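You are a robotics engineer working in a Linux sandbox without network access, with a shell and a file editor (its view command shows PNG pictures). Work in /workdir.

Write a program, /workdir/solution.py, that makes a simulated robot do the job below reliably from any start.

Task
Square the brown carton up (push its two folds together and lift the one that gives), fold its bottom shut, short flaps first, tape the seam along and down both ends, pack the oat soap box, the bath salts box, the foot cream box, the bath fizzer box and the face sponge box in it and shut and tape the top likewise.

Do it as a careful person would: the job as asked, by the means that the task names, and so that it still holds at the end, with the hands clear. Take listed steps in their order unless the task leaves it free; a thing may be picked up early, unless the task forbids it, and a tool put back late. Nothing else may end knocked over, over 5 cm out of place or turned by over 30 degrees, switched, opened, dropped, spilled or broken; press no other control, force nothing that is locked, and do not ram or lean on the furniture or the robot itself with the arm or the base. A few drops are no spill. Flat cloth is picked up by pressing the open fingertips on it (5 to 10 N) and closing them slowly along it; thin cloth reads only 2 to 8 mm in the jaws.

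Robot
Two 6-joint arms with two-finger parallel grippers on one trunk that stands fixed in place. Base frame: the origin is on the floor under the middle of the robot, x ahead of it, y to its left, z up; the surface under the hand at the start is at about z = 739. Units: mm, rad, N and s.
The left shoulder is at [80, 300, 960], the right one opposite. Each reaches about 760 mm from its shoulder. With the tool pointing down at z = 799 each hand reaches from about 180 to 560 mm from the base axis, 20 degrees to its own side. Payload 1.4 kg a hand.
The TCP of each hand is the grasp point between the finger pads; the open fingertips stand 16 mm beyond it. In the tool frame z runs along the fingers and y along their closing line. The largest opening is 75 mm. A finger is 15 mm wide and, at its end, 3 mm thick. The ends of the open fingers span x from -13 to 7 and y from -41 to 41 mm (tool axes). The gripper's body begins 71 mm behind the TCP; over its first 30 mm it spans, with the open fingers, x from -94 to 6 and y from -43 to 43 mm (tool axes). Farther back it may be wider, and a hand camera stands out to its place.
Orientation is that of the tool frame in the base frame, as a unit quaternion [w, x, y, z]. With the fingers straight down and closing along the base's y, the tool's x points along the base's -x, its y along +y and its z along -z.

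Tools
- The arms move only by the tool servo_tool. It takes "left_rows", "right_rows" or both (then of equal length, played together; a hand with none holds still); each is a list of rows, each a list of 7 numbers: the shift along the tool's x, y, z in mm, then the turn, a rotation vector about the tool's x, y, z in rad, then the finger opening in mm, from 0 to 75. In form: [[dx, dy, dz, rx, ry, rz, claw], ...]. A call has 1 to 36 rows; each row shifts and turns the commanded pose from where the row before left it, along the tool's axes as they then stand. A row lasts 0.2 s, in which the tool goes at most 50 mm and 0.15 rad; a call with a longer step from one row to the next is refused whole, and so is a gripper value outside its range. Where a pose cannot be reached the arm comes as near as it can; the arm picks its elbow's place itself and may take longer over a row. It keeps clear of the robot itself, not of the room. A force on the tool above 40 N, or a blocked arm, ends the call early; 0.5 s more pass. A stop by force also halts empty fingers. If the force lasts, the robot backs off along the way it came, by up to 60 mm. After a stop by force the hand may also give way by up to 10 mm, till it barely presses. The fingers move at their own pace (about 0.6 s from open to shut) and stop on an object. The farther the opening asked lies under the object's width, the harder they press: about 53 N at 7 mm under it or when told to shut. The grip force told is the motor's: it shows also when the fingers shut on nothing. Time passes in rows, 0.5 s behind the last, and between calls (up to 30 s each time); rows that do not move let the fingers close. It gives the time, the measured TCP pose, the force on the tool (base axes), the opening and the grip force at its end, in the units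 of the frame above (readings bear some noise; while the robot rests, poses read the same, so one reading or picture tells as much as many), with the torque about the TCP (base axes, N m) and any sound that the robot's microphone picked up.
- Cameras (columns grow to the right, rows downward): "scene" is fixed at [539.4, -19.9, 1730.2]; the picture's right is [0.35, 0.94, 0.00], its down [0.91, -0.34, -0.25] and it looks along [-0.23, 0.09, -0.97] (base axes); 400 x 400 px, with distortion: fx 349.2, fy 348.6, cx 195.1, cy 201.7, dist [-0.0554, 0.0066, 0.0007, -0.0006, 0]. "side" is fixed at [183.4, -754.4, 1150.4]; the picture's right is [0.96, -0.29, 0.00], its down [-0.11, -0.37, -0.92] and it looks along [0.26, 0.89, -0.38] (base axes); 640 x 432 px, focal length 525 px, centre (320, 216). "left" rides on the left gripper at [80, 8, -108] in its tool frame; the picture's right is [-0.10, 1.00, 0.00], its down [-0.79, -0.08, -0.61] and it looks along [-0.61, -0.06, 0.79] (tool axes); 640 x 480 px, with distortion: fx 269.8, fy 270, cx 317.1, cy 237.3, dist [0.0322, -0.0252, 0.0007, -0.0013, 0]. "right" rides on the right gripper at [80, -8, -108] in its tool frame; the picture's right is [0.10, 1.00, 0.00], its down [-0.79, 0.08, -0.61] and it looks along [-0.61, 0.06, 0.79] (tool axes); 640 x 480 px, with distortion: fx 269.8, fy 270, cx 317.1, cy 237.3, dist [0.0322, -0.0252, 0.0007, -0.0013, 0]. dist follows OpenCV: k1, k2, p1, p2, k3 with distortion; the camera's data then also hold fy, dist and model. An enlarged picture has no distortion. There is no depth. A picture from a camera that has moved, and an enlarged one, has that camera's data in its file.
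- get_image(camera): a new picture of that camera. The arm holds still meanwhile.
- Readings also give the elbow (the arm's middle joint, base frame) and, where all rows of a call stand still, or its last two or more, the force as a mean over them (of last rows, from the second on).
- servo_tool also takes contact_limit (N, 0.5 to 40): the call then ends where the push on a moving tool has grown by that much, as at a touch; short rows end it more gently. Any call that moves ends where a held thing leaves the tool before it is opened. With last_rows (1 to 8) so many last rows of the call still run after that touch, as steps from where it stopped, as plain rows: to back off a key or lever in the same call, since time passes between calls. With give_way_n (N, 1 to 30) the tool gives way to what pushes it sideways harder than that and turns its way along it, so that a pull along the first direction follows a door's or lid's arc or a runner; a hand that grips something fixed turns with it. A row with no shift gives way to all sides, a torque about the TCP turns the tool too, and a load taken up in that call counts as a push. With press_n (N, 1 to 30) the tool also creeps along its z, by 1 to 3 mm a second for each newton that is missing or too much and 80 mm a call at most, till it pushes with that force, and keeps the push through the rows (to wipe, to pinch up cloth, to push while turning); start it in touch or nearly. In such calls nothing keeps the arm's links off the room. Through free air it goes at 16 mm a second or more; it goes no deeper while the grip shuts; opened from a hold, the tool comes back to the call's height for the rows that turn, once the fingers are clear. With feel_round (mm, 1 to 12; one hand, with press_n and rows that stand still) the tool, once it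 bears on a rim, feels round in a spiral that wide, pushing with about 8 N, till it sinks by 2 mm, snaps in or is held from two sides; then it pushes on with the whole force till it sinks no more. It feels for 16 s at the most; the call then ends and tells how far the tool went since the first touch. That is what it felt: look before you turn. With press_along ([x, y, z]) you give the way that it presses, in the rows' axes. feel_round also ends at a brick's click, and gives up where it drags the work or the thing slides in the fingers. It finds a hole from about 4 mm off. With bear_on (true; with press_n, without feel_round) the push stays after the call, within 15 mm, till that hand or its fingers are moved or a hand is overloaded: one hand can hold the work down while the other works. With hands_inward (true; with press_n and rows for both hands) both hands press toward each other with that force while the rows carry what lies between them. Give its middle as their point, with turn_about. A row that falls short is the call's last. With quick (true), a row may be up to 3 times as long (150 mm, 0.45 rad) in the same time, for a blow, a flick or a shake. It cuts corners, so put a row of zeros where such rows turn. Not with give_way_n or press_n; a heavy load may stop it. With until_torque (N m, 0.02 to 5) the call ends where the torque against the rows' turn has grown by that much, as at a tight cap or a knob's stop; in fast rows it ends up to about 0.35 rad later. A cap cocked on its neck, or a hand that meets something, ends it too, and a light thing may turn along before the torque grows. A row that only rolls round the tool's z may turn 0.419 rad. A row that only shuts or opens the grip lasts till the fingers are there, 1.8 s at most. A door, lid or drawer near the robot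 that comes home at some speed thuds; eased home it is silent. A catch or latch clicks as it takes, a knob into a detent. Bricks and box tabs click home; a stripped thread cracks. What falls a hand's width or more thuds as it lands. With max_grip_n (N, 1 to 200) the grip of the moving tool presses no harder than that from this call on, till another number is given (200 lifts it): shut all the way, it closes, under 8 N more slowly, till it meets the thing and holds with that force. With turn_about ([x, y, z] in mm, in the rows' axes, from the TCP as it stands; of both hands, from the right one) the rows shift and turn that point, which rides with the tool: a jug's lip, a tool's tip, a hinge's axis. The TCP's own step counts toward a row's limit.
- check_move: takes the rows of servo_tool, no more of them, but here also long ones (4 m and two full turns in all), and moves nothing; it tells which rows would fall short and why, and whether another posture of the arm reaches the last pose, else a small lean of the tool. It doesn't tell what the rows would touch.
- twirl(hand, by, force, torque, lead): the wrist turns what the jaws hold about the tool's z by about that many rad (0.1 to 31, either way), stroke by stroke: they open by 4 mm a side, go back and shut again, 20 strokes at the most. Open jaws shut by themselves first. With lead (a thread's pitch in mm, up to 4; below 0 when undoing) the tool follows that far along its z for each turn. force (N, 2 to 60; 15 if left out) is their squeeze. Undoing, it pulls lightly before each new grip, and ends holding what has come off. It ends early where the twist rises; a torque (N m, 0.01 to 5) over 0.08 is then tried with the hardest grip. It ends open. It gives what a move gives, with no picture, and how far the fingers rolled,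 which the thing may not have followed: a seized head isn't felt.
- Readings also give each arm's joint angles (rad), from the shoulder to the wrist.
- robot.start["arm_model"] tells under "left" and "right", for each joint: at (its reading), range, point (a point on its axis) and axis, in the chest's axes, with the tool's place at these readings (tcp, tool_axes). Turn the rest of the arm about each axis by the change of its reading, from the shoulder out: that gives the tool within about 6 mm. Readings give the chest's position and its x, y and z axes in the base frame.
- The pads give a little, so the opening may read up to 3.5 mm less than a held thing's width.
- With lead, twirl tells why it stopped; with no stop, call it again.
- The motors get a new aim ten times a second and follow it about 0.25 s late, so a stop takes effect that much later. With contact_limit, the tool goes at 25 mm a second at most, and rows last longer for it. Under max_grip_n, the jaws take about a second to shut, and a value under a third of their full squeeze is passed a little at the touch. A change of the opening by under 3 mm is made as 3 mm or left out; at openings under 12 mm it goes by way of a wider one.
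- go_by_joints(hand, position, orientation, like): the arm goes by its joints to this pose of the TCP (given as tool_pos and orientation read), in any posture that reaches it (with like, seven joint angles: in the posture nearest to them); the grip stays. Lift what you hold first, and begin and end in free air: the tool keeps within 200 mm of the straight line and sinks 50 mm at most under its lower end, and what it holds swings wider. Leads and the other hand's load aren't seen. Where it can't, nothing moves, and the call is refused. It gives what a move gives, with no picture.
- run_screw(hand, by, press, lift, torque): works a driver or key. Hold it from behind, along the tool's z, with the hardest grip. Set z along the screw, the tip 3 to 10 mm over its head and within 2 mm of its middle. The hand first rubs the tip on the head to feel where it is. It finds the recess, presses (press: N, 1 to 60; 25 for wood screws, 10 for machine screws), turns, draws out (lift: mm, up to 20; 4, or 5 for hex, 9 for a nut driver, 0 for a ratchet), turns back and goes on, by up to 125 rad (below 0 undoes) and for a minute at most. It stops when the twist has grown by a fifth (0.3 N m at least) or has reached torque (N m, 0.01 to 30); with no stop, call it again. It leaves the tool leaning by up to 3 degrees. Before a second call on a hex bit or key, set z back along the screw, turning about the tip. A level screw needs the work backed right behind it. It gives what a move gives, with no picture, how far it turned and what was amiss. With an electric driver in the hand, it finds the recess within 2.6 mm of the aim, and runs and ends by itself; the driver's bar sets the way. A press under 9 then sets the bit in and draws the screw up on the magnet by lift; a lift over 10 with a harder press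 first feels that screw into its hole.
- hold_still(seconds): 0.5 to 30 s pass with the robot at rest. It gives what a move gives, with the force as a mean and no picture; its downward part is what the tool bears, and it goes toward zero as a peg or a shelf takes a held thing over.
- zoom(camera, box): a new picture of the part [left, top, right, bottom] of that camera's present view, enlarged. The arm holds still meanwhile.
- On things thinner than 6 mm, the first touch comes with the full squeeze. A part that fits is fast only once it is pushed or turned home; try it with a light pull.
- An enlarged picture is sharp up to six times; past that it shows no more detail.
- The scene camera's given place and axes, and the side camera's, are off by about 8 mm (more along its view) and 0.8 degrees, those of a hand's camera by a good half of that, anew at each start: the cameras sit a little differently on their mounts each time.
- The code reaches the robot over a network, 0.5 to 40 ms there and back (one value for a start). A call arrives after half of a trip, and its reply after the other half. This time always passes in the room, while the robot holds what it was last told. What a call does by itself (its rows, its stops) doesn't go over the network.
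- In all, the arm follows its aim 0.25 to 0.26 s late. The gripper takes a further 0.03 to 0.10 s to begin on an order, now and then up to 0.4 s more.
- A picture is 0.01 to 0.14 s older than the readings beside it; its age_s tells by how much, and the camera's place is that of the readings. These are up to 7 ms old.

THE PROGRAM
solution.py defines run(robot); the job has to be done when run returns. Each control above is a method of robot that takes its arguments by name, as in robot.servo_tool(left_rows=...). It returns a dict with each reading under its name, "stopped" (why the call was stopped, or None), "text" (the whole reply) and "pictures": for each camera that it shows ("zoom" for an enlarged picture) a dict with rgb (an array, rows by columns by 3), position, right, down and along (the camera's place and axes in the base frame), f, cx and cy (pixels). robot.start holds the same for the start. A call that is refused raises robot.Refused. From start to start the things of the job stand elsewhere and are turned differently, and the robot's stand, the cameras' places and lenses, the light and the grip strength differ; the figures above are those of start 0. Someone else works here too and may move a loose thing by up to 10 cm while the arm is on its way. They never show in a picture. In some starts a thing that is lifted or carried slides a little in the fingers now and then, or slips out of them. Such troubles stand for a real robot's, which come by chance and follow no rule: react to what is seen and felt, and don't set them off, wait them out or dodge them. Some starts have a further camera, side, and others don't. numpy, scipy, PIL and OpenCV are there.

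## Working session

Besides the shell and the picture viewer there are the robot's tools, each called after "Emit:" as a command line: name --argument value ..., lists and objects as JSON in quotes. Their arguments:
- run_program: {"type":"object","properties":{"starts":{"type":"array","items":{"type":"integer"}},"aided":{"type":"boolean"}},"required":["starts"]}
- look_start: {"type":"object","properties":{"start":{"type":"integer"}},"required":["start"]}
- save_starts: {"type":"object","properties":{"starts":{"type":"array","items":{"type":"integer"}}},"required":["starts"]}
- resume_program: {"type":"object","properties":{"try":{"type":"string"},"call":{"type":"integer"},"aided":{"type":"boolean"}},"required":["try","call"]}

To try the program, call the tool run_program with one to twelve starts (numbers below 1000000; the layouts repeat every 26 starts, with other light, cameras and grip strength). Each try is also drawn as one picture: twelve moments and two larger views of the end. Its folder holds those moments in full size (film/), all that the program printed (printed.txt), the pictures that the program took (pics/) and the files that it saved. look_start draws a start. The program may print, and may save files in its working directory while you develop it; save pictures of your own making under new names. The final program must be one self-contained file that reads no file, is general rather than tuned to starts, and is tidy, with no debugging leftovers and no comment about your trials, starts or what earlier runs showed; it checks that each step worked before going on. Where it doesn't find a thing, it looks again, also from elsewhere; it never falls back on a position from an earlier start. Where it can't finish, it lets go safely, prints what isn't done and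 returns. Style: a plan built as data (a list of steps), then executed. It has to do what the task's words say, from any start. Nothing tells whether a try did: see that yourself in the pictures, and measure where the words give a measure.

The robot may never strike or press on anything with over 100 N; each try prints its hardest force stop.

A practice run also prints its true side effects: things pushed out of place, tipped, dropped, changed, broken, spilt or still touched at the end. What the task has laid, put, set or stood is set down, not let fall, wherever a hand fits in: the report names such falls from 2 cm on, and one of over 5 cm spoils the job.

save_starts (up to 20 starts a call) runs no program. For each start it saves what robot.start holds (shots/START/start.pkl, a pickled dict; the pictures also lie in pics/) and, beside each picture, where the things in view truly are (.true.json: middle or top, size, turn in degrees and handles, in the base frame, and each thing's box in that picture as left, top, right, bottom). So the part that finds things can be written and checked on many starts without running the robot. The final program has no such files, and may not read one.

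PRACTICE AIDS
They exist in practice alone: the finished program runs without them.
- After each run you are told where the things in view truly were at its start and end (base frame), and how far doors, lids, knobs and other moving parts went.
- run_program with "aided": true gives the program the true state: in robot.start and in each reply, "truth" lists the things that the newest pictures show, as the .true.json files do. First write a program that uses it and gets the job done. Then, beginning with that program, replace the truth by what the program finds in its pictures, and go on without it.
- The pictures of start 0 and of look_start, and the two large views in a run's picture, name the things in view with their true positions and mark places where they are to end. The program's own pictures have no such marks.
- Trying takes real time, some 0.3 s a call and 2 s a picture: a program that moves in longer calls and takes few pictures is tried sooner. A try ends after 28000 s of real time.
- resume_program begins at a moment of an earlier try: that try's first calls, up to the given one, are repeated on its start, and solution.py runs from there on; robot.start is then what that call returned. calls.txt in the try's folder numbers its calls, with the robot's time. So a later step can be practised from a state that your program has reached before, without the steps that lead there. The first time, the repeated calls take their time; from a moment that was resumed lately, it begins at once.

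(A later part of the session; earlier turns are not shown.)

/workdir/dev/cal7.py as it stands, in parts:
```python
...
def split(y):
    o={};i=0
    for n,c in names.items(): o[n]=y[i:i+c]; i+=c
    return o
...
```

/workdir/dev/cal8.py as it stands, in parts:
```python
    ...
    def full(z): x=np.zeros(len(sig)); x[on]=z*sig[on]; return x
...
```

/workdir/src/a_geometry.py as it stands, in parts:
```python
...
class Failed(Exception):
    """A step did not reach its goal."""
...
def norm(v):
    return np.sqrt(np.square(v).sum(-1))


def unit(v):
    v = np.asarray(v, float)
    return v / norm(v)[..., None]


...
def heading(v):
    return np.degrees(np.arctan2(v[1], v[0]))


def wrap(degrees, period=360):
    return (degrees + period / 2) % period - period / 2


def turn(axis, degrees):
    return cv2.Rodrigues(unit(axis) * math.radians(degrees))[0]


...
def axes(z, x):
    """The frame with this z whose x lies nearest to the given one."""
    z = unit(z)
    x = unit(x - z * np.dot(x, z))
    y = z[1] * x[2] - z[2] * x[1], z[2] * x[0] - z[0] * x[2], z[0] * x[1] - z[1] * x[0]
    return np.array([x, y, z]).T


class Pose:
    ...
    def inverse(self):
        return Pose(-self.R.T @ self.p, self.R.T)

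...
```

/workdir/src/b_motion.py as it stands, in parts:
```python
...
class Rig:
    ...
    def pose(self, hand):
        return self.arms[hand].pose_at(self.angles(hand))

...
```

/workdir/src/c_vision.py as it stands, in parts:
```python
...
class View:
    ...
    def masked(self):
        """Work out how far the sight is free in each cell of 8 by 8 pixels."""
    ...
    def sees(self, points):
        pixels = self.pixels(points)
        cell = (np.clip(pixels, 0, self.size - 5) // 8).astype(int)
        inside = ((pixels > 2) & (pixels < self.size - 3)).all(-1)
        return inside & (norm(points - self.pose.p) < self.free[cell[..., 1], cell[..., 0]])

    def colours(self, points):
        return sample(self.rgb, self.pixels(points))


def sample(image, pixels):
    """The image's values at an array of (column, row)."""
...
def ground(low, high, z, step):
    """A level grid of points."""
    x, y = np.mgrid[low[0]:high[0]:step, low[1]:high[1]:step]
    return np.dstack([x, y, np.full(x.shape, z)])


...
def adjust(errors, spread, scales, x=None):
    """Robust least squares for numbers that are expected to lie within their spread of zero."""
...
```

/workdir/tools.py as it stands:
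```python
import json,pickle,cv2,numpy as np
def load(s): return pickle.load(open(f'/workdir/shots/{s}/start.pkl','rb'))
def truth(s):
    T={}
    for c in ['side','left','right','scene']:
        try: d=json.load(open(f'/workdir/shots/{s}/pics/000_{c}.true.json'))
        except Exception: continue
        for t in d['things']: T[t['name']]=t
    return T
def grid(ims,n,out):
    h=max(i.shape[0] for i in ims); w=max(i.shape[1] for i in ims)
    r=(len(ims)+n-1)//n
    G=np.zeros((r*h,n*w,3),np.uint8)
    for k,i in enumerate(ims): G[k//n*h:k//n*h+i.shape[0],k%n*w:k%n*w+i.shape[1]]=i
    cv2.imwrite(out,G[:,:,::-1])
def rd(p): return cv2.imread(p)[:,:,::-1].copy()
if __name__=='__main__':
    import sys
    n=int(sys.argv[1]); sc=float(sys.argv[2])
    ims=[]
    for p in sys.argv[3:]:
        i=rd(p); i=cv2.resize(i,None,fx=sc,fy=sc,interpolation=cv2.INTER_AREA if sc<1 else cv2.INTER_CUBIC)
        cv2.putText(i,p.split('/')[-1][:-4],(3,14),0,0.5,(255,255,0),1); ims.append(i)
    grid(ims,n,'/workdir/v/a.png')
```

View /workdir/v/a.png

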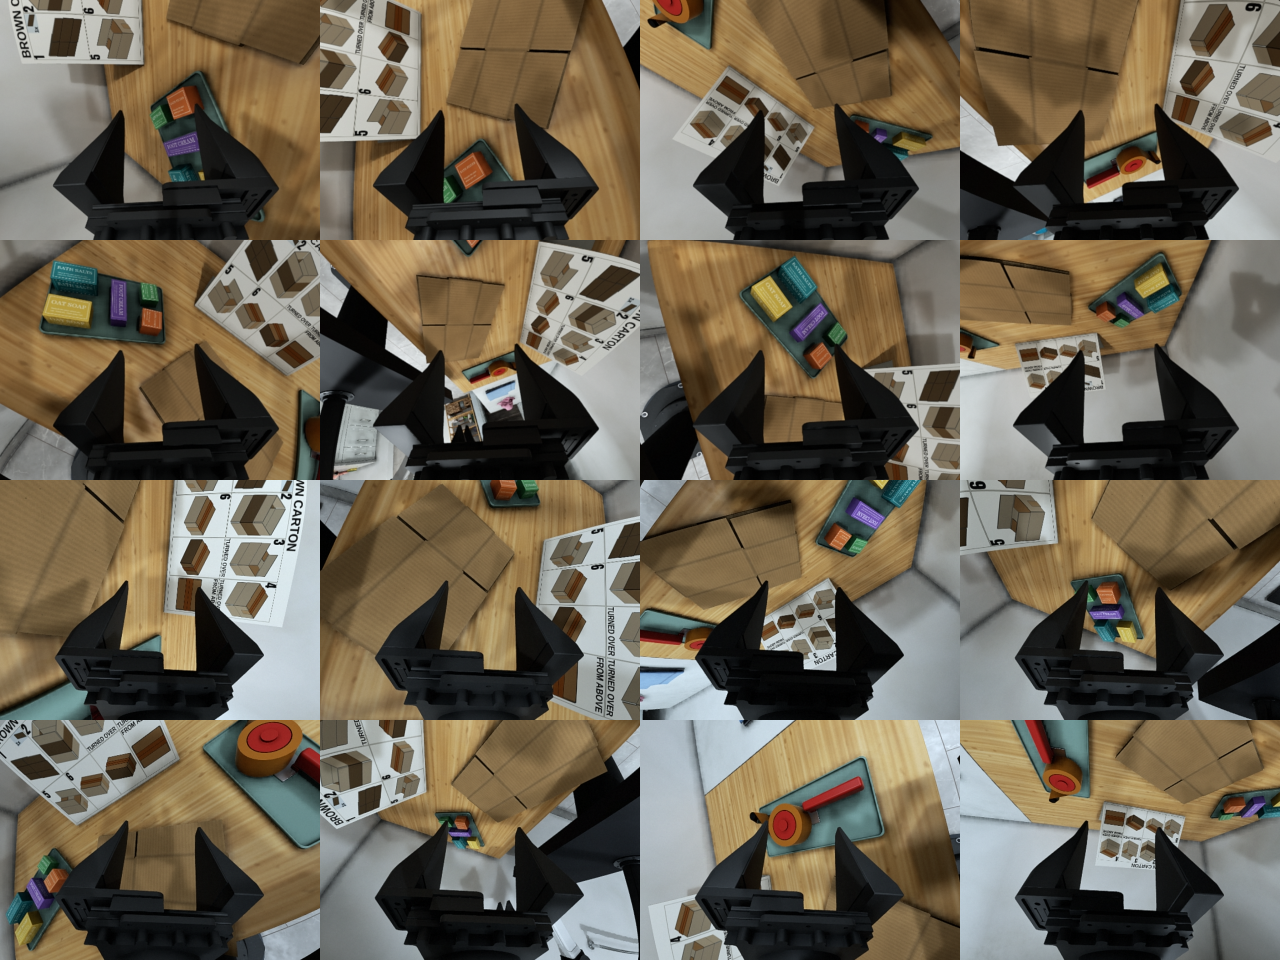

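```bash
cd /workdir && cat > src/d_find.py <<'E'
from c_vision import *

# ---------------------------------------------------------------- finding things

WOOD, RED = (0.27, -0.46), (0.95, -0.15)
Gift = namedtuple("Gift", "size tint")
GIFTS = {"oat soap box": Gift(vec(82, 52, 32), (0.18, -0.76)),
         "bath salts box": Gift(vec(90, 50, 38), (-0.7, 0.0)),
         "foot cream box": Gift(vec(115, 36, 32), (0.29, 0.46)),
         "bath fizzer box": Gift(vec(50, 50, 40), (0.55, -0.55)),
         "face sponge box": Gift(vec(55, 45, 30), (-0.39, -0.41))}


def tones(view):
    return np.log(cv2.GaussianBlur(view.rgb.astype(np.float32), None, 0.8) + 4)


def likeness(view, tint):
    """How near each pixel is to a tint: the logarithms of red and of blue over green."""
    red, green, blue = cv2.split(tones(view))
    apart = (np.minimum(red - green, 1) - tint[0]) ** 2 + (blue - green - tint[1]) ** 2
    return 1 / (1 + (apart / 0.17 ** 2) ** 3)


def consensus(views, tint, points):
    """The mean likeness of the points to a tint, and the number of views that show them."""
    seen = np.array([view.sees(points) for view in views])
    like = np.array([sample(likeness(view, tint), view.pixels(points)) for view in views])
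    return (like * seen).sum(0) / np.maximum(seen.sum(0), 1), seen.sum(0)


def level(x, y, z, yaw):
    return Pose((x, y, z), turn(UP, yaw))


@functools.lru_cache(maxsize=None)
def rim(*half):
    """The ends of short stretches along the edges of a block."""
    ends = []
    for axis in np.flatnonzero(half):
        count = math.ceil(half[axis] / 13)
        step = np.eye(3)[axis] * half[axis] / count
        places = [np.unique([-h, h]) for h in half]
        places[axis] = step[axis] * np.arange(1 - count, count, 2)
        ends += [(p - step, p + step) for p in itertools.product(*places)]
    return np.array(ends)


def stretches(blocks):
    return np.vstack([block.pose @ rim(*block.half) for block in blocks])


def in_sight(view, points, blocks):
    free = view.sees(points)
    for block in blocks:
        eye, way = block.pose.inverse() @ view.pose.p, (points - view.pose.p) @ block.pose.R + 1e-9
        half = np.maximum(block.half - 1, 0.01) * np.sign(way)
        enter, leave = ((-half - eye) / way).max(-1), ((half - eye) / way).min(-1)
        free &= (enter > leave) | (leave < 0) | ((1 - enter) * norm(way) < 3)
    return free


class Tracer:
    """Lays the edges of blocks over those in some views."""

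    def __init__(self, views, tint=None, screens=()):
        self.views, self.screens, self.fields = views, list(screens), []
        for view in views:
            if tint:
                image = cv2.morphologyEx(likeness(view, tint), cv2.MORPH_CLOSE, np.ones((5, 5)))
                image = cv2.GaussianBlur(image, None, 1)[..., None] / 3
            else:
                image = tones(view) / 1.7
            down, right = np.gradient(image, axis=(0, 1))
            doubled = np.square(right + 1j * down).sum(-1)
            slope = np.sqrt(np.abs(doubled)).astype(np.float32) + 1e-6
            field = doubled / slope / np.hypot(cv2.dilate(slope, np.ones((5, 5))), 0.025)
            self.fields.append(np.dstack([field.real, field.imag]).astype(np.float32))

    def shown(self, blocks):
        """Each view, its edge field, its pixels to a mm, and the stretches that it shows."""
        ends = stretches(blocks)
        for view, field in zip(self.views, self.fields):
            chosen = in_sight(view, ends.mean(1), blocks + self.screens) & view.sees(ends).all(1)
            chosen &= norm(np.diff(view.pixels(ends), axis=1))[:, 0] > 3
            if chosen.any():
                yield view, field, view.focal[0] / norm(ends.mean((0, 1)) - view.pose.p), chosen

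    @staticmethod
    def response(field, ends, count):
        """How much of an edge runs between each two pixels."""
        a, b = ends[..., 0, :], ends[..., 1, :]
        x, y = np.moveaxis(unit(b - a + 1e-6), -1, 0)
        mean = sum(sample(field, a + (b - a) * (k + 0.5) / count) for k in range(count)) / count
        return mean[..., 0] * (y * y - x * x) - mean[..., 1] * 2 * x * y

    def search(self, shape, pose, reach, yaws, step=6, keep=3):
        """The best few poses within reach of a guess, for shape(pose)."""
        shifts = ground((-reach, -reach), (reach + 1, reach + 1), 0, step)
        scores, blurred = np.zeros((len(yaws), *shifts.shape[:2])), {}
        for score, yaw in zip(scores, yaws):
            blocks = shape(Pose(pose.p, turn(UP, yaw) @ pose.R))
            for view, field, scale, chosen in self.shown(blocks):
                if view not in blurred:
                    blur = 0.5 * step * scale
                    blurred[view] = math.hypot(blur, 1.3) * (cv2.GaussianBlur(field, None, blur)
                                                             - cv2.GaussianBlur(field, None, 4 * blur))
                ends = stretches(blocks)[chosen] + shifts[:, :, None, None]
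                score += (self.response(blurred[view], view.pixels(ends), 2)
                          * view.sees(ends.mean(-2))).sum(-1)
        peaks = np.argwhere(scores == ndimage.maximum_filter(scores, 5))
        peaks = sorted(peaks, key=lambda k: -scores[tuple(k)])[:keep]
        return [Pose(pose.p + shifts[i, j], turn(UP, yaws[k]) @ pose.R) for k, i, j in peaks]

    def snap(self, blocks, reach):
        """For the stretches in each view, the nearest clear edge within so many mm."""
        ends = stretches(blocks)
        for view, field, scale, chosen in self.shown(blocks):
            pixels = view.pixels(ends[chosen])
            normal = unit(pixels[:, 1] - pixels[:, 0])[:, ::-1] * (1, -1)
            offsets = np.linspace(-1, 1, 2 * int(2 * reach * scale) + 3)[:, None]
            moved = pixels + (offsets[..., None] * normal * reach * scale)[:, :, None]
            response = self.response(field, moved, 6)
            best = (response * (1 - 0.4 * offsets ** 2)).argmax(0), np.arange(len(pixels))
            yield view, chosen, moved[best].mean(1), normal / scale, np.maximum(response[best], 0)

    def support(self, blocks, part=slice(None)):
        """The clearness of the edges along all shown stretches of the blocks, or of a part of them."""
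        owner = np.concatenate([np.full(len(rim(*b.half)), k) for k, b in enumerate(blocks)])
        wanted = np.isin(owner, np.arange(len(blocks))[part])
        return np.concatenate([[0]] + [clear[wanted[chosen]] for _, chosen, _, _, clear in self.snap(blocks, 3)])

    def refine(self, shape, spread, reaches=(8, 6, 4, 3)):
        """The numbers with which the edges of shape(numbers) fit best."""
        x = np.zeros(len(spread))
        for reach in reaches:
            found = list(self.snap(shape(x), reach))

            def errors(x):
                middles = stretches(shape(x)).mean(1)
                return np.concatenate([[0]] + [((view.pixels(middles[chosen]) - at) * normal).sum(1)[clear > 0.25]
                                               for view, chosen, at, normal, clear in found])

            x = adjust(errors, vec(*spread), (reach, 0.7 * reach), x)
        return x

    def locate(self, shape, guess, reach, yaws):
        """The level pose near a guess that fits shape(pose) best, and its support."""
        found = []
        for rough in self.search(shape, guess, reach, yaws):
            def placed(x):
                return Pose(rough.p + (x[0], x[1], 0), turn(UP, x[2]) @ rough.R)
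            found.append(placed(self.refine(lambda x: shape(placed(x)), (8, 8, 6))))
        best = max(found, key=lambda pose: self.support(shape(pose)).sum())
        return best, self.support(shape(best)).mean()


def solid(size):
    return lambda pose: [Block(pose, vec(*size) / 2)]


def gun_shape(gun):
    """The red parts of the tape gun: its handle and the rim of its hub."""
    hub = [Block(gun @ level(-102, 70, 29, a) @ Pose((37, 0, 0)), vec(0, 9, 0)) for a in range(0, 360, 30)]
    return [Block(gun @ Pose((-233.5, 46, 0)), vec(63.5, 11, 15))] + hub


def find_table(views, z):
    """The least rectangle round all wood that is seen at a height."""
    points = ground((100, -1000), (1100, 900), z, 5)
    like, seen = consensus(views, WOOD, points)
    labels, _ = ndimage.label(ndimage.binary_opening(like > 0.5, iterations=2))
    wood = points[labels == 1 + np.bincount(labels.ravel(), minlength=2)[1:].argmax()]
    if len(wood) < 4000:
        raise Failed("the table is not in sight")
    bare = points[(like < 0.3) & (seen > 0)]

    def bounds(yaw):
        R = turn(UP, yaw)
        low, high = np.percentile(wood @ R, (0.1, 99.9), axis=0)
        return Block(Pose(R @ (low + high) / 2 - 50 * UP, R), (high - low) / 2 + 50 * UP)

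    def misfit(block):
        return (np.abs(block.pose.inverse() @ bare) < block.half)[:, :2].all(1).sum()

    return min(map(bounds, range(-60, 30)), key=misfit)


def spot(views, tint, table, height, size):
    """Where on the table most of a tint is seen at a height, and how much."""
    points = table.pose @ ground(-table.half, table.half, table.half[2] + height, 5)
    like = ndimage.uniform_filter(consensus(views, tint, points)[0], int(size / 5))
    return points.reshape(-1, 3)[like.argmax()], like.max()
E
cat > dev/f3.py <<'E'
import sys; sys.path.insert(0,'/workdir/dev')
from dbg import *
from d_find import *
import tools
def draw(v,blocks,im=None,k=1,col=(0,255,255)):
    im=cv2.resize(v.rgb,None,fx=k,fy=k,interpolation=cv2.INTER_CUBIC) if im is None else im; E=stretches(blocks)
    for a,b in (v.pixels(E[in_sight(v,E.mean(1),blocks)])+.5)*k-.5: cv2.line(im,tuple(np.int32((a*.8+b*.2)*16)),tuple(np.int32((b*.8+a*.2)*16)),col,1,cv2.LINE_AA,4)
    return im
def crop(v,blocks,size=320,pad=12):
    P=v.pixels(stretches(blocks)).reshape(-1,2); c=(P.min(0)+P.max(0))/2; h=np.ptp(P,axis=0).max()/2+pad; k=min(5,size/2/h)
    return cv2.getRectSubPix(draw(v,blocks,k=k),(size,size),tuple(map(float,c*k)))
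if __name__=='__main__':
  ims=[]
  for s in map(int,sys.argv[1:]):
    V,T,e,z,m=pickle.load(open('cal/%d.pkl'%s,'rb')); t0=time.time()
    tb=find_table(V,z); o='%d table %d %s %.1fs'%(s,heading(tb.pose.R[:,0]),2*tb.half[:2],time.time()-t0)
    for n,g in GIFTS.items():
        p,l=spot(V,g.tint,tb,7+g.size[2]/2,30)
        P,q=Tracer(V[1:],g.tint).locate(solid(g.size),Pose(p),42,range(0,180,10))
        o+=' | %.1f %.1f %s %.0f'%(l,q,(P.p-T[n]['centre'])[:2].round().astype(int),wrap(heading(P.R[:,0])-T[n]['yaw'],90 if 'fizz' in n else 180))
    p,l=spot(V,RED,tb,65,50); c=Pose((102,-70,-29))
    P,q=Tracer(V[1:],RED).locate(lambda P:gun_shape(P@c),Pose(p),18,range(0,360,3)); P=P@c; G=T['red tape gun']
    print(o,'| gun %.1f %.1f'%(l,q),(P@(-237,46,0)-G['handles'][0]).round(),round(heading(P.R[:,0])-G['yaw'],1),'%.0fs'%(time.time()-t0))
    ims+=[crop(v,gun_shape(P),400) for v in (V[1],V[18],V[19])]
  tools.grid(ims[:6],3,'v/a.png')
E
python3 dev/f3.py 3 4
```

```text
3 table -10 [ 785.5 1213.4] 0.4s | 0.9 0.6 [3 1] 0 | 0.7 0.5 [ 3 -1] 1 | 0.8 0.6 [3 1] 0 | 0.7 0.6 [3 0] -0 | 0.8 0.5 [3 1] 2 | gun 0.8 0.5 [-1.  0.  1.] 1.9 8s
4 table -13 [ 794.1 1208.6] 0.4s | 0.7 0.6 [ 1 -1] -1 | 0.6 0.6 [2 0] 0 | 0.9 0.5 [2 0] 0 | 0.8 0.6 [ 2 -1] -1 | 0.9 0.4 [ 0 -2] -0 | gun 0.9 0.4 [-5.  4.  2.] 2.1 8s
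```

View /workdir/v/a.png

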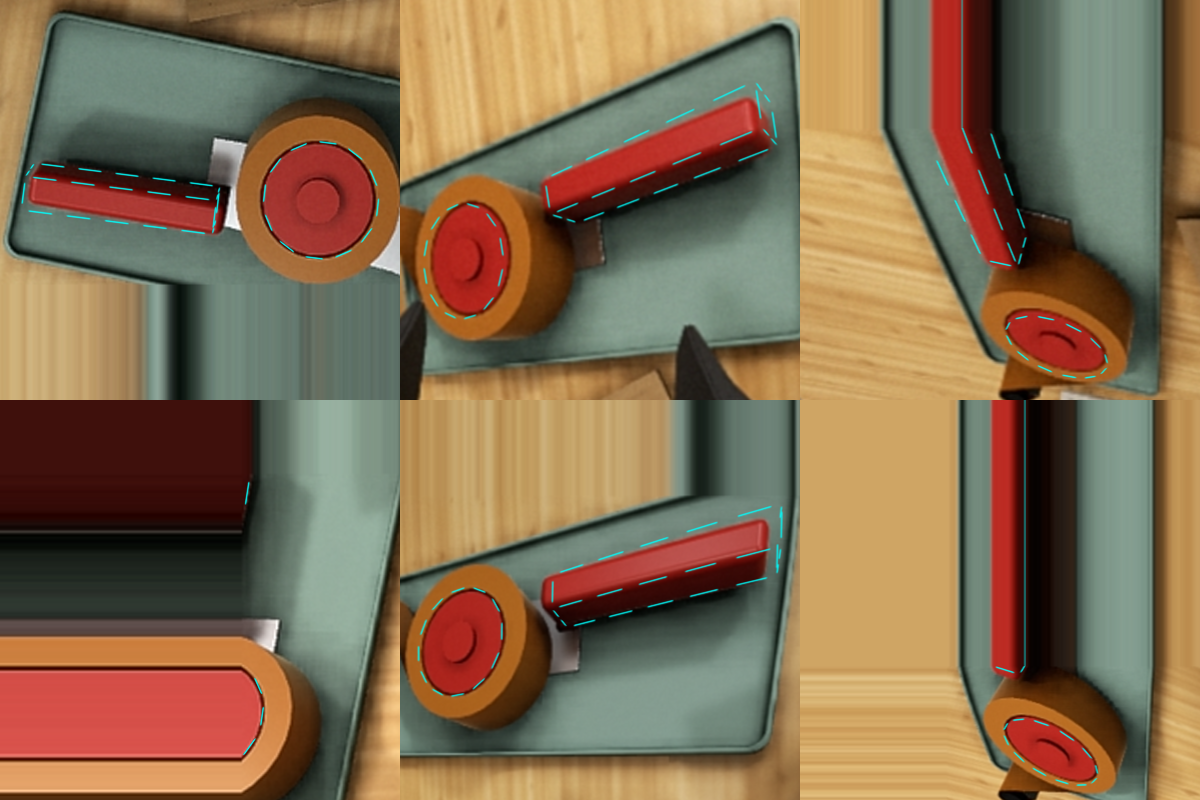

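```bash
cd /workdir && cat > dev/f4.py <<'E'
from f3 import *
X=[]; A={}
for s in range(13):
    V,T,e,z,m=pickle.load(open('cal/%d.pkl'%s,'rb'))
    G=T['red tape gun']; g0=level(*G['handles'][0][:2],z+35,G['yaw'])
    def pose(x): return g0@level(x[0],x[1],0,x[2])@Pose((237,-46,0))
    def shape(x):
        gun=pose(x)
        hub = [Block(gun @ level(-102+x[3], 70+x[4], 29+x[5], a) @ Pose((37+x[6], 0, 0)), vec(0, 9, 0)) for a in range(0, 360, 30)]
        return [Block(gun @ Pose((-237, 46, x[10])), vec(60+x[7], 10.5+x[8], 15+x[9]))] + hub
    try: x=Tracer(V[1:],RED).refine(shape,(8,8,.4,8,8,5,3,2,.5,.5,3),(8,6,4,3,3,2)); X.append(x)
    except Exception as ex: print(s,'x'); continue
    for zz in (25,-25):
        g=pose(x)@ground((-320,-40),(40,150),zz,.5)
        for v in V[1:3]: w=v.sees(g)[...,None]; A[zz]=A.get(zz,0)+np.dstack([v.colours(g)*w,w]).astype(float)
print(np.median(X,0),np.std(X,0))
ims=[]
for a in A.values():
    im=(a[...,:3]/a[...,3:]).astype(np.uint8).transpose(1,0,2)[::-1].copy()
    for x in range(-300,40,50): cv2.line(im,((x+320)*2,0),((x+320)*2,400),(255,255,0),1)
    for y in (0,50,100): cv2.line(im,(0,(150-y)*2),(800,(150-y)*2),(255,255,0),1)
    ims.append(im)
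tools.grid(ims,1,'v/a.png')
E
cd /workdir && PYTHONPATH=dev python3 dev/f4.py
```

```text
Traceback (most recent call last):
  File "/workdir/dev/f4.py", line 1, in <module>
    from f3 import *
  File "/workdir/dev/f3.py", line 2, in <module>
    from dbg import *
  File "/workdir/dev/dbg.py", line 2, in <module>
    from c_vision import *
  File "/workdir/src/c_vision.py", line 1, in <module>
    from b_motion import *
  File "/workdir/src/b_motion.py", line 1, in <module>
    from a_geometry import *
  File "/workdir/src/a_geometry.py", line 6, in <module>
    import cv2
ModuleNotFoundError: No module named 'cv2'
```

View /workdir/v/a.png

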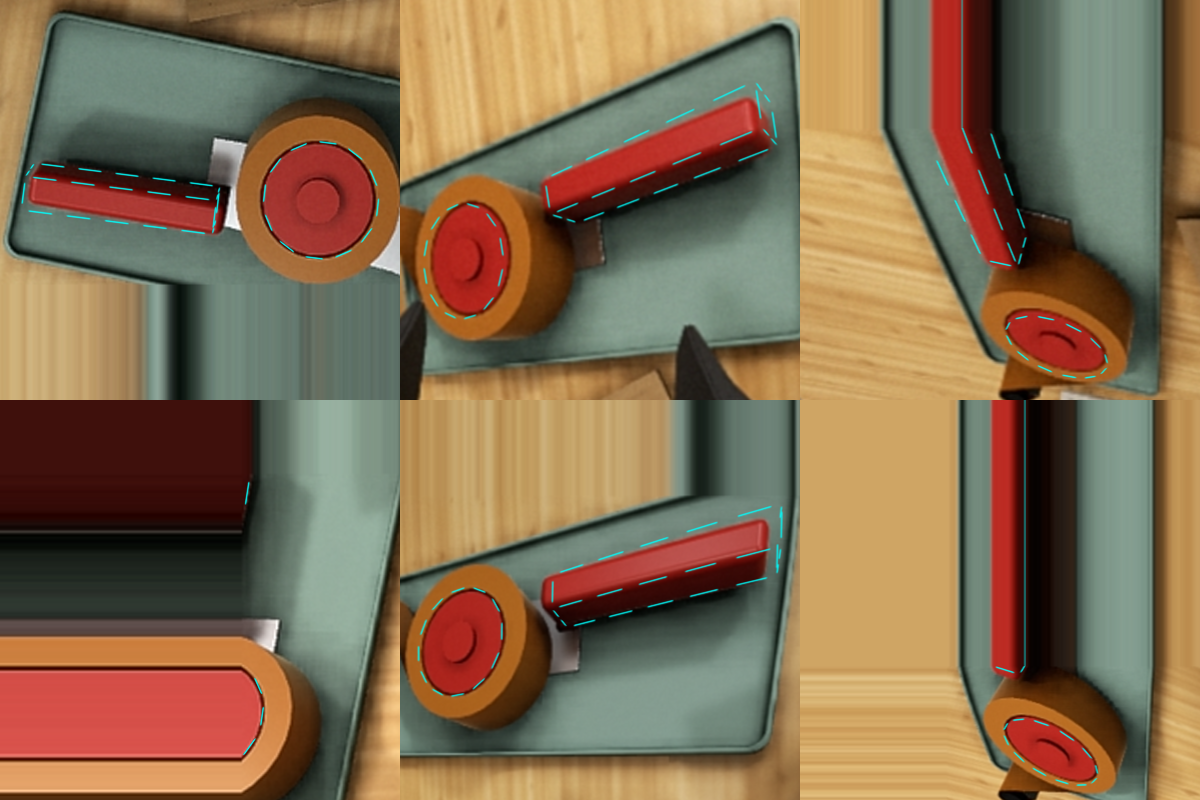

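```bash
cd /workdir && python3 dev/f4.py
```

```text
[  4.8   1.6   0.1 -10.    2.8  -3.3  -3.    2.1  -0.8  -0.5   0.3] [2.5 1.6 0.1 1.6 1.6 1.3 0.7 1.3 0.4 0.3 1.2]
```

View /workdir/v/a.png

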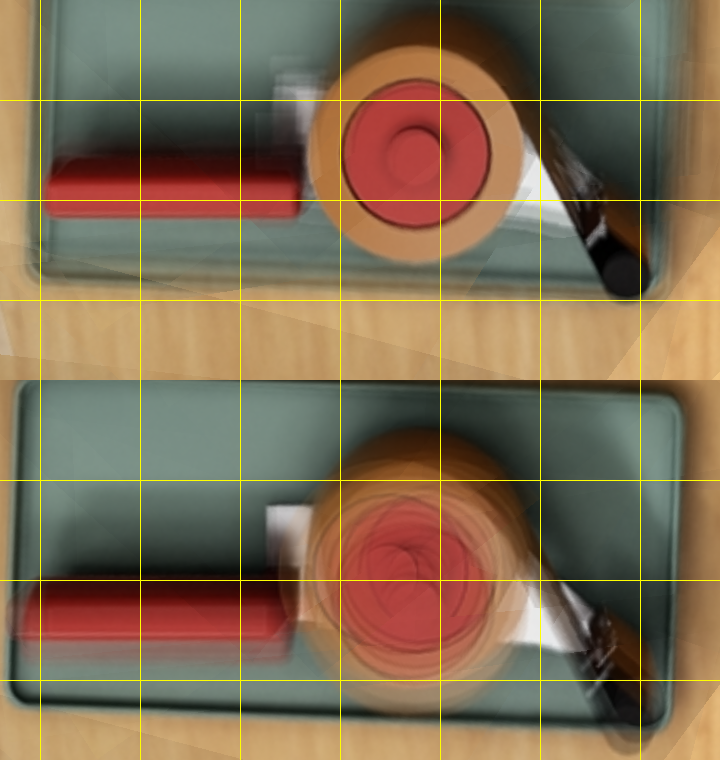

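```bash
cd /workdir
python3 - <<'E'
s=open('src/d_find.py').read()
s=s.replace('''    hub = [Block(gun @ level(-102, 70, 29, a) @ Pose((37, 0, 0)), vec(0, 9, 0)) for a in range(0, 360, 30)]
    return [Block(gun @ Pose((-233.5, 46, 0)), vec(63.5, 11, 15))] + hub''','''    hub = [Block(gun @ level(*HUB, a) @ Pose(34.5 * EX), 9 * EY) for a in range(0, 360, 30)]
    return [Block(gun @ Pose(HANDLE), vec(62, 9.7, 14.5))] + hub''')
s=s.replace('''Gift = namedtuple''','''HUB, HANDLE = vec(-105, 60, 26), vec(-230, 33, 0)
Gift = namedtuple''')
s+='''

def find_gift(views, table, gift):
    place, amount = spot(views, gift.tint, table, 7 + gift.size[2] / 2, 30)
    if amount > 0.3:
        pose, support = Tracer(views, gift.tint).locate(solid(gift.size), Pose(place), 42, range(0, 180, 10))
        return pose if support > 0.25 else None


def find_gun(views, table):
    place, amount = spot(views, RED, table, 35 + HUB[2], 55)
    if amount > 0.4:
        hub, support = Tracer(views, RED).locate(lambda hub: gun_shape(hub @ Pose(-HUB)), Pose(place),
                                                 12, range(-180, 180, 3))
        return hub @ Pose(-HUB) if support > 0.25 else None


def find_tray(views, size, guess):
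    pose, _ = Tracer(views, WOOD).locate(solid(size), guess, 48, range(0, 180, 4))
    return solid(size)(pose)[0]


def find_leaflet(marks, table, random):
    """The leaning sheet on which most of the high marks over the table lie."""
    over = table.pose.inverse() @ marks - UP * table.half[2]
    high = marks[(np.abs(over) < table.half - 40)[:, :2].all(1) & (over[:, 2] > 25) & (over[:, 2] < 400)]
    sheet = high[:0]
    for a, b, c in high[random.integers(len(high), size=(2000, 3))]:
        normal = unit(np.cross(b - a, c - a) + 1e-9)
        on = np.abs((high - a) @ normal) < 3
        if abs(normal[2]) < 0.7 and on.sum() > len(sheet):
            sheet = high[on]
    if len(sheet) < 40:
        return None
    normal = np.linalg.svd(sheet - sheet.mean(0), full_matrices=False)[2][2]
    R = axes(normal, UP)
    low, high = np.percentile(sheet @ R, (0.3, 99.7), axis=0)
    middle = R @ (low + high) / 2
    middle += R[:, 0] * (149 + (table.pose.p[2] + table.half[2] - middle[2]) / R[2, 0])
    return Pose(middle, R)


def flat_shape(flat):
    """The flat carton and the two slots between its upper flaps."""
    slots = [Block(flat @ Pose((-35, s * 88, 4)), 37 * EY) for s in (-1, 1)]
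    return [Block(flat, vec(186, 126, 4))] + slots
'''
open('src/d_find.py','w').write(s)
E
cat > dev/f5.py <<'E'
from f3 import *
ims=[]
for s in map(int,sys.argv[1:]):
    V,T,e,z,m=pickle.load(open('cal/%d.pkl'%s,'rb')); t0=time.time(); W=V[1:4]+V[10:12]+V[18:]
    tb=find_table(V,z); o='%d table %d'%(s,heading(tb.pose.R[:,0]))
    def err(P,p,yaw,per=180): return ' %s%.0f'%((P.p-p)[:2].round().astype(int),wrap(heading(P.R[:,0])-yaw,per))
    B={n:find_gift(W,tb,g) for n,g in GIFTS.items()}
    for n,P in B.items(): o+=err(P,T[n]['centre'],T[n]['yaw'],90 if 'fizz' in n else 180) if P else ' NONE'
    g=find_gun(W,tb); G=T['red tape gun']; o+=' gun'+err(g@Pose((-233,33,0)),G['handles'][0],G['yaw'])
    for n,sz,p in (('gift tray',(190,280,12),np.mean([b.p for b in B.values()],0)),('tape tray',(170,335,12),g@(-140,50,0))):
        b=find_tray(W,sz,Pose((*p[:2],z+6))); o+=' tray'+(err(b.pose,T[n]['centre'],T[n]['yaw']) if n in T else '')
    L=find_leaflet(m,tb,np.random.default_rng(0)); L2,q=Tracer(V).locate(solid((298,420,0)),L,42,[0]); t=T['carton leaflet']; F=level(*t['centre'],t['yaw']).inverse()
    o+=' leaf %s %s %.0f %.1f'%((F@L.p).round(),(F@L2.p).round(),np.degrees(np.arccos(L.R[2,0])),q)
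    t=T['brown carton']; F=level(*t['centre'],t['yaw'])@Pose((75,0,0))
    P,q=Tracer(W).locate(flat_shape,level(420,-80,z+7,-90),150,range(-45,46,3)); o+=' flat'+err(P,F.p,t['yaw'])+' %.1f'%q
    print(o,'%.0fs'%(time.time()-t0),flush=True)
    ims+=[crop(V[2],flat_shape(P),420)]
tools.grid(ims[:3],3,'v/a.png')
E
export OMP_NUM_THREADS=1; (python3 dev/f5.py 0 1 2 3 4 5 > /tmp/c0.txt 2>&1 &  python3 dev/f5.py 6 7 8 9 10 11 12 > /tmp/c1.txt 2>&1; wait); cat /tmp/c0.txt /tmp/c1.txt
```

```text
0 table 7 [ 2 -2]-1 [ 2 -3]-0 [ 1 -2]-0 [ 2 -3]1 [ 2 -2]1 gun [ 5 -1]0 tray [ 2 -3]-0 tray [ 2 -2]0 leaf [  6. -23.  -3.] [  2. -18.  -3.] 30 0.7 flat [5 0]0 0.6 14s
Traceback (most recent call last):
  File "/workdir/dev/f5.py", line 12, in <module>
    L=find_leaflet(m,tb,np.random.default_rng(0)); L2,q=Tracer(V).locate(solid((298,420,0)),L,42,[0]); t=T['carton leaflet']; F=level(*t['centre'],t['yaw']).inverse()
                                                                                                         ~^^^^^^^^^^^^^^^^^^
KeyError: 'carton leaflet'
Traceback (most recent call last):
  File "/workdir/dev/f5.py", line 10, in <module>
    for n,sz,p in (('gift tray',(190,280,12),np.mean([b.p for b in B.values()],0)),('tape tray',(170,335,12),g@(-140,50,0))):
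                                                      ^^^
AttributeError: 'NoneType' object has no attribute 'p'
```

```bash
cd /workdir && sed -i "s/for b in B.values()\]/for b in B.values() if b]/; s/t=T\['carton leaflet'\]; F=level(\*t\['centre'\],t\['yaw'\]).inverse()/t=T.get('carton leaflet'); F=level(*t['centre'],t['yaw']).inverse() if t else L2.inverse()/" dev/f5.py
export OMP_NUM_THREADS=1; (python3 dev/f5.py 1 2 3 4 5 > /tmp/c0.txt 2>&1 &  python3 dev/f5.py 6 7 8 9 10 11 12 > /tmp/c1.txt 2>&1; wait); cat /tmp/c0.txt /tmp/c1.txt
```

```text
1 table -10 [ 3 -2]-1 [ 2 -1]-2 [2 0]0 [  34 -729]24 [2 1]-0 gun [1 2]-1 tray [-24 -88]-0 tray [0 1]-1 leaf [-2. 44.  4.] [0. 0. 0.] 30 0.4 flat [2 3]0 0.7 15s
2 table 0 [ 2 -2]-1 [ 2 -1]-2 [1 0]-0 [ 417 -422]-0 [1 0]-0 gun [ 4 -1]1 tray [ 49 -44]-90 tray [1 0]0 leaf [ -4. -10.  -6.] [0. 0. 0.] 30 0.7 flat [0 2]1 0.7 15s
3 table -10 [3 1]0 [3 0]1 [3 1]-1 [3 0]1 [2 1]2 gun [4 0]-0 tray [3 0]0 tray [0 1]-0 leaf [ -3. -12.  -5.] [0. 0. 0.] 30 0.7 flat [0 0]0 0.6 14s
4 table -13 [2 0]-0 [2 0]1 [2 0]0 [ 1 -1]-3 [ 0 -1]-0 gun [0 2]0 tray [ 1 -1]-0 tray [0 2]-0 leaf [-3. 21.  5.] [0. 0. 0.] 30 0.7 flat [-1  2]0 0.7 14s
5 table 7 [ 2 -2]1 [ 1 -1]-1 [ 2 -2]-1 [ 406 -638]23 [ 1 -1]-0 gun [ 2 -1]-0 tray [ 65 -75]0 tray [ 1 -3]-0 leaf [-4.  1.  6.] [0. 0. 0.] 30 0.7 flat [ 0 -2]1 0.6 16s
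numpy/_core/fromnumeric.py:3860: RuntimeWarning: Mean of empty slice.
  return _methods._mean(a, axis=axis, dtype=dtype,
numpy/_core/_methods.py:144: RuntimeWarning: invalid value encountered in scalar divide
  ret = ret.dtype.type(ret / rcount)
Traceback (most recent call last):
  File "/workdir/dev/f5.py", line 11, in <module>
    b=find_tray(W,sz,Pose((*p[:2],z+6))); o+=' tray'+(err(b.pose,T[n]['centre'],T[n]['yaw']) if n in T else '')
                            ~^^^^
IndexError: invalid index to scalar variable.
```

View /workdir/v/a.png

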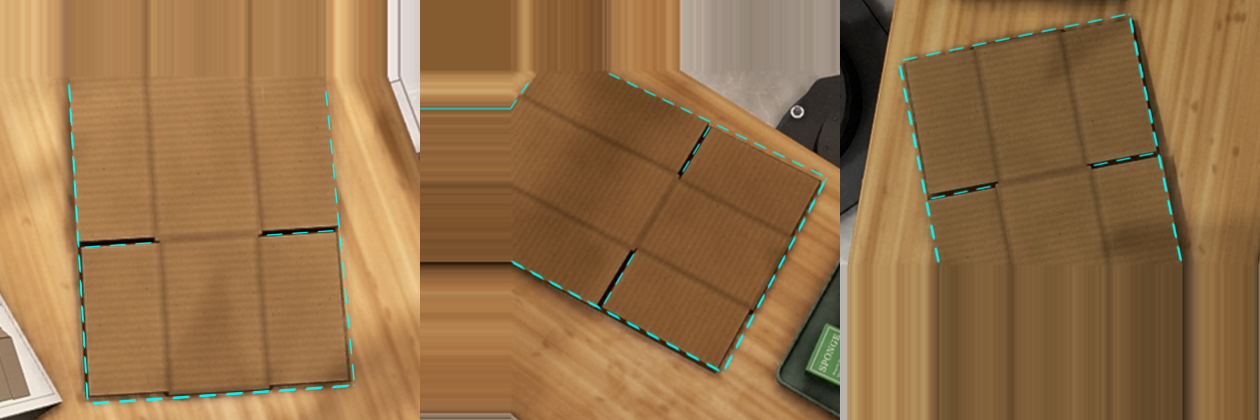

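```bash
cd /workdir && cat > dev/f6.py <<'E'
from f3 import *
ims=[]
for s in (6,0,12):
    V,T,e,z,m=pickle.load(open('cal/%d.pkl'%s,'rb'))
    g=ground((100,-1000),(1100,900),z,5); tb=find_table(V,z); print(heading(tb.pose.R[:,0]),tb.half,tb.pose.p)
    ims+=[(V[0].colours(g)*V[0].sees(g)[...,None])[::-1,::-1]]+[np.dstack([consensus(v,WOOD,g)[0]*255]*3)[::-1,::-1] for v in (V,V[:4])]
tools.grid(ims,3,'v/a.png')
E
python3 dev/f6.py
```

```text
7.0 [256.3 469.   50. ] [ 528.6 -532.   691. ]
7.0 [393.  605.7  50. ] [599.7 -60.7 690. ]
9.0 [396.1 598.8  50. ] [605.5 -63.4 688.5]
```

View /workdir/v/a.png

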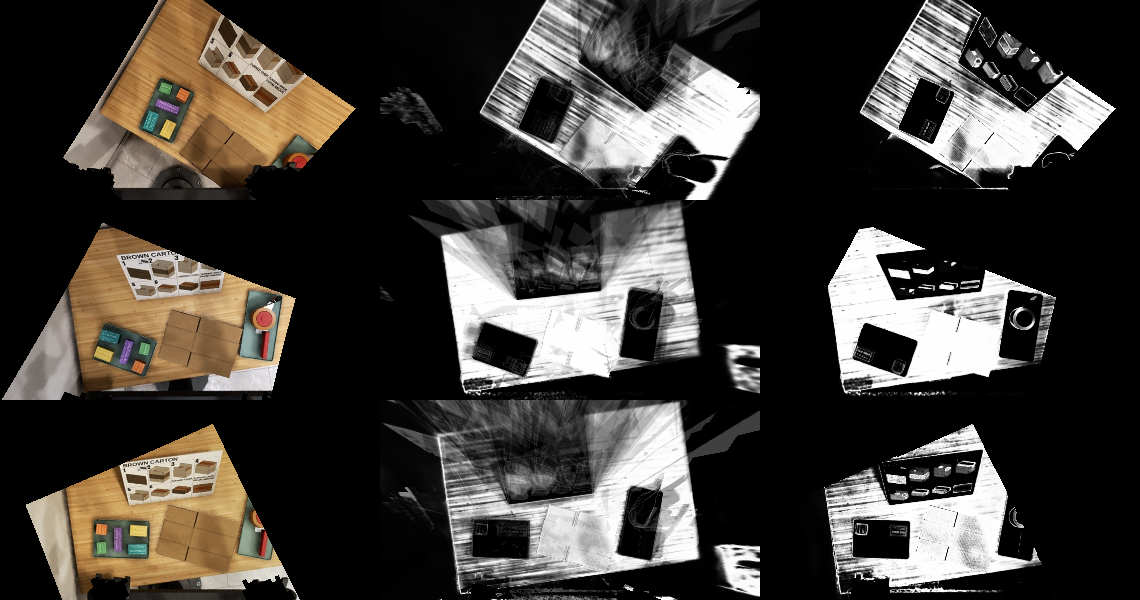

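```bash
cd /workdir && python3 - <<'E'
s=open('src/d_find.py').read()
a=s.index('WOOD, RED'); b=s.index('def consensus')
s=s[:a]+'''Tint = namedtuple("Tint", "red blue width")
Tint.__doc__ = "The logarithms of red and of blue over green, and how far the hue may stray."
Gift = namedtuple("Gift", "size tint")
WOOD, RED = Tint(0.3, -0.55, 0.13), Tint(1.15, -0.15, 0.35)
GIFTS = {"oat soap box": Gift(vec(82, 52, 32), Tint(0.2, -0.85, 0.12)),
         "bath salts box": Gift(vec(90, 50, 38), Tint(-0.85, 0.0, 0.18)),
         "foot cream box": Gift(vec(115, 36, 32), Tint(0.36, 0.56, 0.2)),
         "bath fizzer box": Gift(vec(50, 50, 40), Tint(0.64, -0.64, 0.13)),
         "face sponge box": Gift(vec(55, 45, 30), Tint(-0.46, -0.48, 0.2))}
HUB, HANDLE = vec(-105, 60, 26), vec(-230, 33, 0)


def tones(view):
    return np.log(cv2.GaussianBlur(view.rgb.astype(np.float32), None, 0.8) + 4)


@functools.lru_cache(maxsize=32)
def likeness(view, tint):
    """How near each pixel is to a tint, with the picture's colour cast judged by the wood."""
    red, green, blue = cv2.split(tones(view))
    colour = red - green + 1j * (blue - green)
    wood, wanted = complex(*WOOD[:2]), complex(*tint[:2])
    woody = colour[np.abs(colour / wood - 1) < 0.4] / wood
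    if len(woody) > colour.size / 10:
        colour -= 1j * wood * np.median(woody.imag)
    share = colour / wanted
    apart = ((share.real - 1) / 0.5) ** 2 + (share.imag * abs(wanted) / tint.width) ** 2
    return 1 / (1 + apart ** 3)


'''+s[b:]
s=s.replace('''def spot(views, tint, table, height, size):
    """Where on the table most of a tint is seen at a height, and how much."""
    points = table.pose @ ground(-table.half, table.half, table.half[2] + height, 5)
    like = ndimage.uniform_filter(consensus(views, tint, points)[0], int(size / 5))
''','''def spot(views, tint, area, height, size, but=None):
    """Where over an area most of a tint is seen at a height, and how much."""
    points = area.pose @ ground(-area.half, area.half, area.half[2] + height, 5)
    like = ndimage.uniform_filter(consensus(views, tint, points)[0], int(size / 5))
    if but is not None:
        like[norm(points - but) < 100] = 0
''')
s=s.replace('''def find_gift(views, table, gift):
    place, amount = spot(views, gift.tint, table, 7 + gift.size[2] / 2, 30)''','''def find_gift(views, area, gift, roll):
    place, amount = spot(views, gift.tint, area, 7 + gift.size[2] / 2, 30, but=roll)''')
open('src/d_find.py','w').write(s)
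s=open('dev/f5.py').read()
s=s.replace("    B={n:find_gift(W,tb,g) for n,g in GIFTS.items()}","    gun=find_gun(W,tb); B={n:find_gift(W,tb,g,gun@HUB) for n,g in GIFTS.items()}").replace("g=find_gun(W,tb); G","g=gun; G").replace("o='%d table %d'%(s,heading(tb.pose.R[:,0]))","t1=find_table([e.scene.masked()],739); o='%d table %d %d %d'%(s,heading(tb.pose.R[:,0]),heading(t1.pose.R[:,0]),(tb.pose.inverse()@(t1.pose@(t1.half*(-1,1,1))))[1]-tb.half[1])")
open('dev/f5.py','w').write(s)
E
export OMP_NUM_THREADS=1; (python3 dev/f5.py 0 1 2 3 4 5 > /tmp/c0.txt 2>&1 &  python3 dev/f5.py 6 7 8 9 10 11 12 > /tmp/c1.txt 2>&1; wait); cat /tmp/c0.txt /tmp/c1.txt
```

```text
0 table 8 -11 88 [ 2 -2]-1 [ 2 -4]-0 [ 1 -2]-0 [ 1 -2]-0 [ 2 -3]2 gun [ 5 -1]1 tray [ 2 -2]-0 tray [ 2 -2]0 leaf [  6. -23.  -3.] [  2. -18.  -3.] 30 0.7 flat [5 0]0 0.6 15s
1 table -10 -10 0 [ 3 -2]-1 [ 1 -2]-1 [3 0]1 [4 0]0 [2 1]-1 gun [1 1]-0 tray [ 3 -1]-0 tray [0 1]-1 leaf [-2. 44.  4.] [0. 0. 0.] 30 0.4 flat [2 3]0 0.7 16s
2 table -1 -1 3 [ 2 -2]-0 [-1 -1]-4 [2 1]-0 [2 0]1 [0 0]1 gun [3 0]0 tray [ 2 -1]-1 tray [1 1]0 leaf [-4. -5. -6.] [0. 0. 0.] 30 0.7 flat [0 2]1 0.7 15s
3 table -10 -10 5 [3 1]1 [2 0]0 [3 0]-1 [3 0]2 [0 1]-3 gun [3 0]-0 tray [4 0]0 tray [0 1]-1 leaf [ -3. -12.  -5.] [0. 0. 0.] 30 0.7 flat [0 0]0 0.6 14s
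4 table -13 -13 0 [2 0]-1 [3 0]-0 [2 0]0 [ 0 -1]0 [-1 -2]-1 gun [0 3]0 tray [ 2 -1]-0 tray [0 2]0 leaf [ -2. -13.  -4.] [0. 0. 0.] 30 0.7 flat [-1  2]0 0.7 15s
5 table 7 8 -3 [ 2 -2]-0 [ 0 -2]-0 [ 2 -2]-1 [ 3 -2]-1 [ 1 -1]1 gun [ 1 -1]-0 tray [ 2 -2]-0 tray [ 1 -3]-0 leaf [-4.  1.  6.] [0. 0. 0.] 30 0.7 flat [ 0 -2]1 0.6 16s
6 table -29 -31 6 [1 1]-0 [2 0]0 [2 0]0 [2 1]1 [0 1]2 gun [4 1]1 tray [2 1]0 tray [1 3]0 leaf [-3. -6. -5.] [0. 0. 0.] 30 0.7 flat [143 193]8 0.5 16s
7 table -4 -4 1 [3 1]-0 [ 1 -1]1 [2 1]0 [2 0]1 [0 0]-0 gun [1 1]0 tray [3 0]0 tray [0 2]0 leaf [-3.  2.  5.] [0. 0. 0.] 30 0.7 flat [4 3]0 0.7 16s
8 table 9 9 1 [2 2]-1 [1 2]-1 [2 1]-1 [2 0]-0 [1 0]-1 gun [4 3]-0 tray [2 1]-0 tray [1 1]-1 leaf [-3. -7.  6.] [0. 0. 0.] 30 0.7 flat [2 0]-0 0.6 17s
9 table -14 -14 8 [ 2 -1]0 [ 2 -1]0 [ 2 -1]1 [2 0]1 [ 2 -1]0 gun [5 0]0 tray [ 2 -1]0 tray [3 1]-0 leaf [ -3. -19.  -5.] [0. 0. 0.] 30 0.7 flat [-153   80]-1 0.4 15s
10 table -55 -52 -38 [3 1]1 [1 1]-0 [1 3]-1 NONE NONE gun [1 0]1 tray [2 1]-1 tray [ 0 -1]0 leaf [ -3. -11.   6.] [0. 0. 0.] 30 0.7 flat [  18 -162]89 0.3 16s
11 table -10 -10 5 [ 0 -2]-1 [-3 -1]-1 [-1 -2]-0 [0 0]-2 [-1 -2]1 gun [-1  1]-0 tray [-1 -1]-0 tray [-3  1]-1 leaf [-87. -25.  -3.] [-105.  -18.   -3.] 30 0.4 flat [0 0]0 0.7 15s
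12 table 8 8 -1 [4 1]1 [2 0]0 [2 1]0 [3 1]1 [2 0]-1 gun [3 0]0 tray [2 0]0 tray [1 0]0 leaf [  2. -23.  -3.] [  1. -17.  -3.] 30 0.7 flat [3 1]0 0.6 16s
```

```bash
cd /workdir && cat > dev/f6.py <<'E'
from f3 import *
ims=[]
for s in range(13):
    V,T,e,z,m=pickle.load(open('cal/%d.pkl'%s,'rb'))
    g=ground((100,-1000),(1100,900),z,5); tb=find_table(V,z); F=(tb.pose@Pose(tb.half*(-1,1,1))).inverse()
    t=T['brown carton']; T['flat']=dict(t,centre=level(*t['centre'],t['yaw'])@(75,0,0))
    print(s,*['%s %s %d'%(n[:4],(F@T[n]['centre'])[:2].astype(int),wrap(T[n]['yaw']+heading(F.R[:,0]))) for n in ('flat','gift tray','tape tray','carton leaflet') if n in T])
    if s in(0,10): ims+=[(V[0].colours(g)*V[0].sees(g)[...,None])[::-1,::-1]]+[np.dstack([consensus(v,WOOD,g)[0]*255]*3)[::-1,::-1] for v in (V,[e.scene.masked()])]
tools.grid(ims,3,'v/a.png')
E
python3 dev/f6.py
```

```text
0 flat [ 167 -612] -114 gift [ 190 -236] 153 tape [ 213 -921] -107 cart [ 515 -543] -92
1 flat [ 214 -599] -104 gift [ 312 -181] -7 tape [ 207 -928] -95
2 flat [ 171 -585] -85 gift [ 149 -204] -176 tape [ 202 -928] -106
3 flat [ 202 -549] -69 gift [ 130 -191] -172 tape [ 217 -861] -91
4 flat [ 219 -579] -80 gift [ 330 -189] -72 tape [ 247 -947] -97
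5 flat [ 151 -597] -93 gift [ 250 -220] 34 tape [ 222 -910] -98
6 flat [ 127 -647] -99 gift [ 183 -289] -84 tape [ 229 -967] -100
7 flat [ 175 -575] -116 gift [ 285 -192] -150 tape [ 259 -951] -89
8 flat [ 197 -612] -90 gift [ 187 -246] -111 tape [ 205 -921] -90
9 flat [ 206 -609] -102 gift [ 219 -216] -31 tape [ 232 -893] -95
10 flat [ 639 -579] 27 gift [ 207 -517] 114 tape [ 952 -572] -11
11 flat [ 150 -645] -104 gift [ 351 -193] 26 tape [ 276 -954] -80 cart [ 492 -586] -87
12 flat [ 189 -626] -113 gift [ 240 -249] -10 tape [ 216 -941] -109 cart [ 495 -521] -91
```

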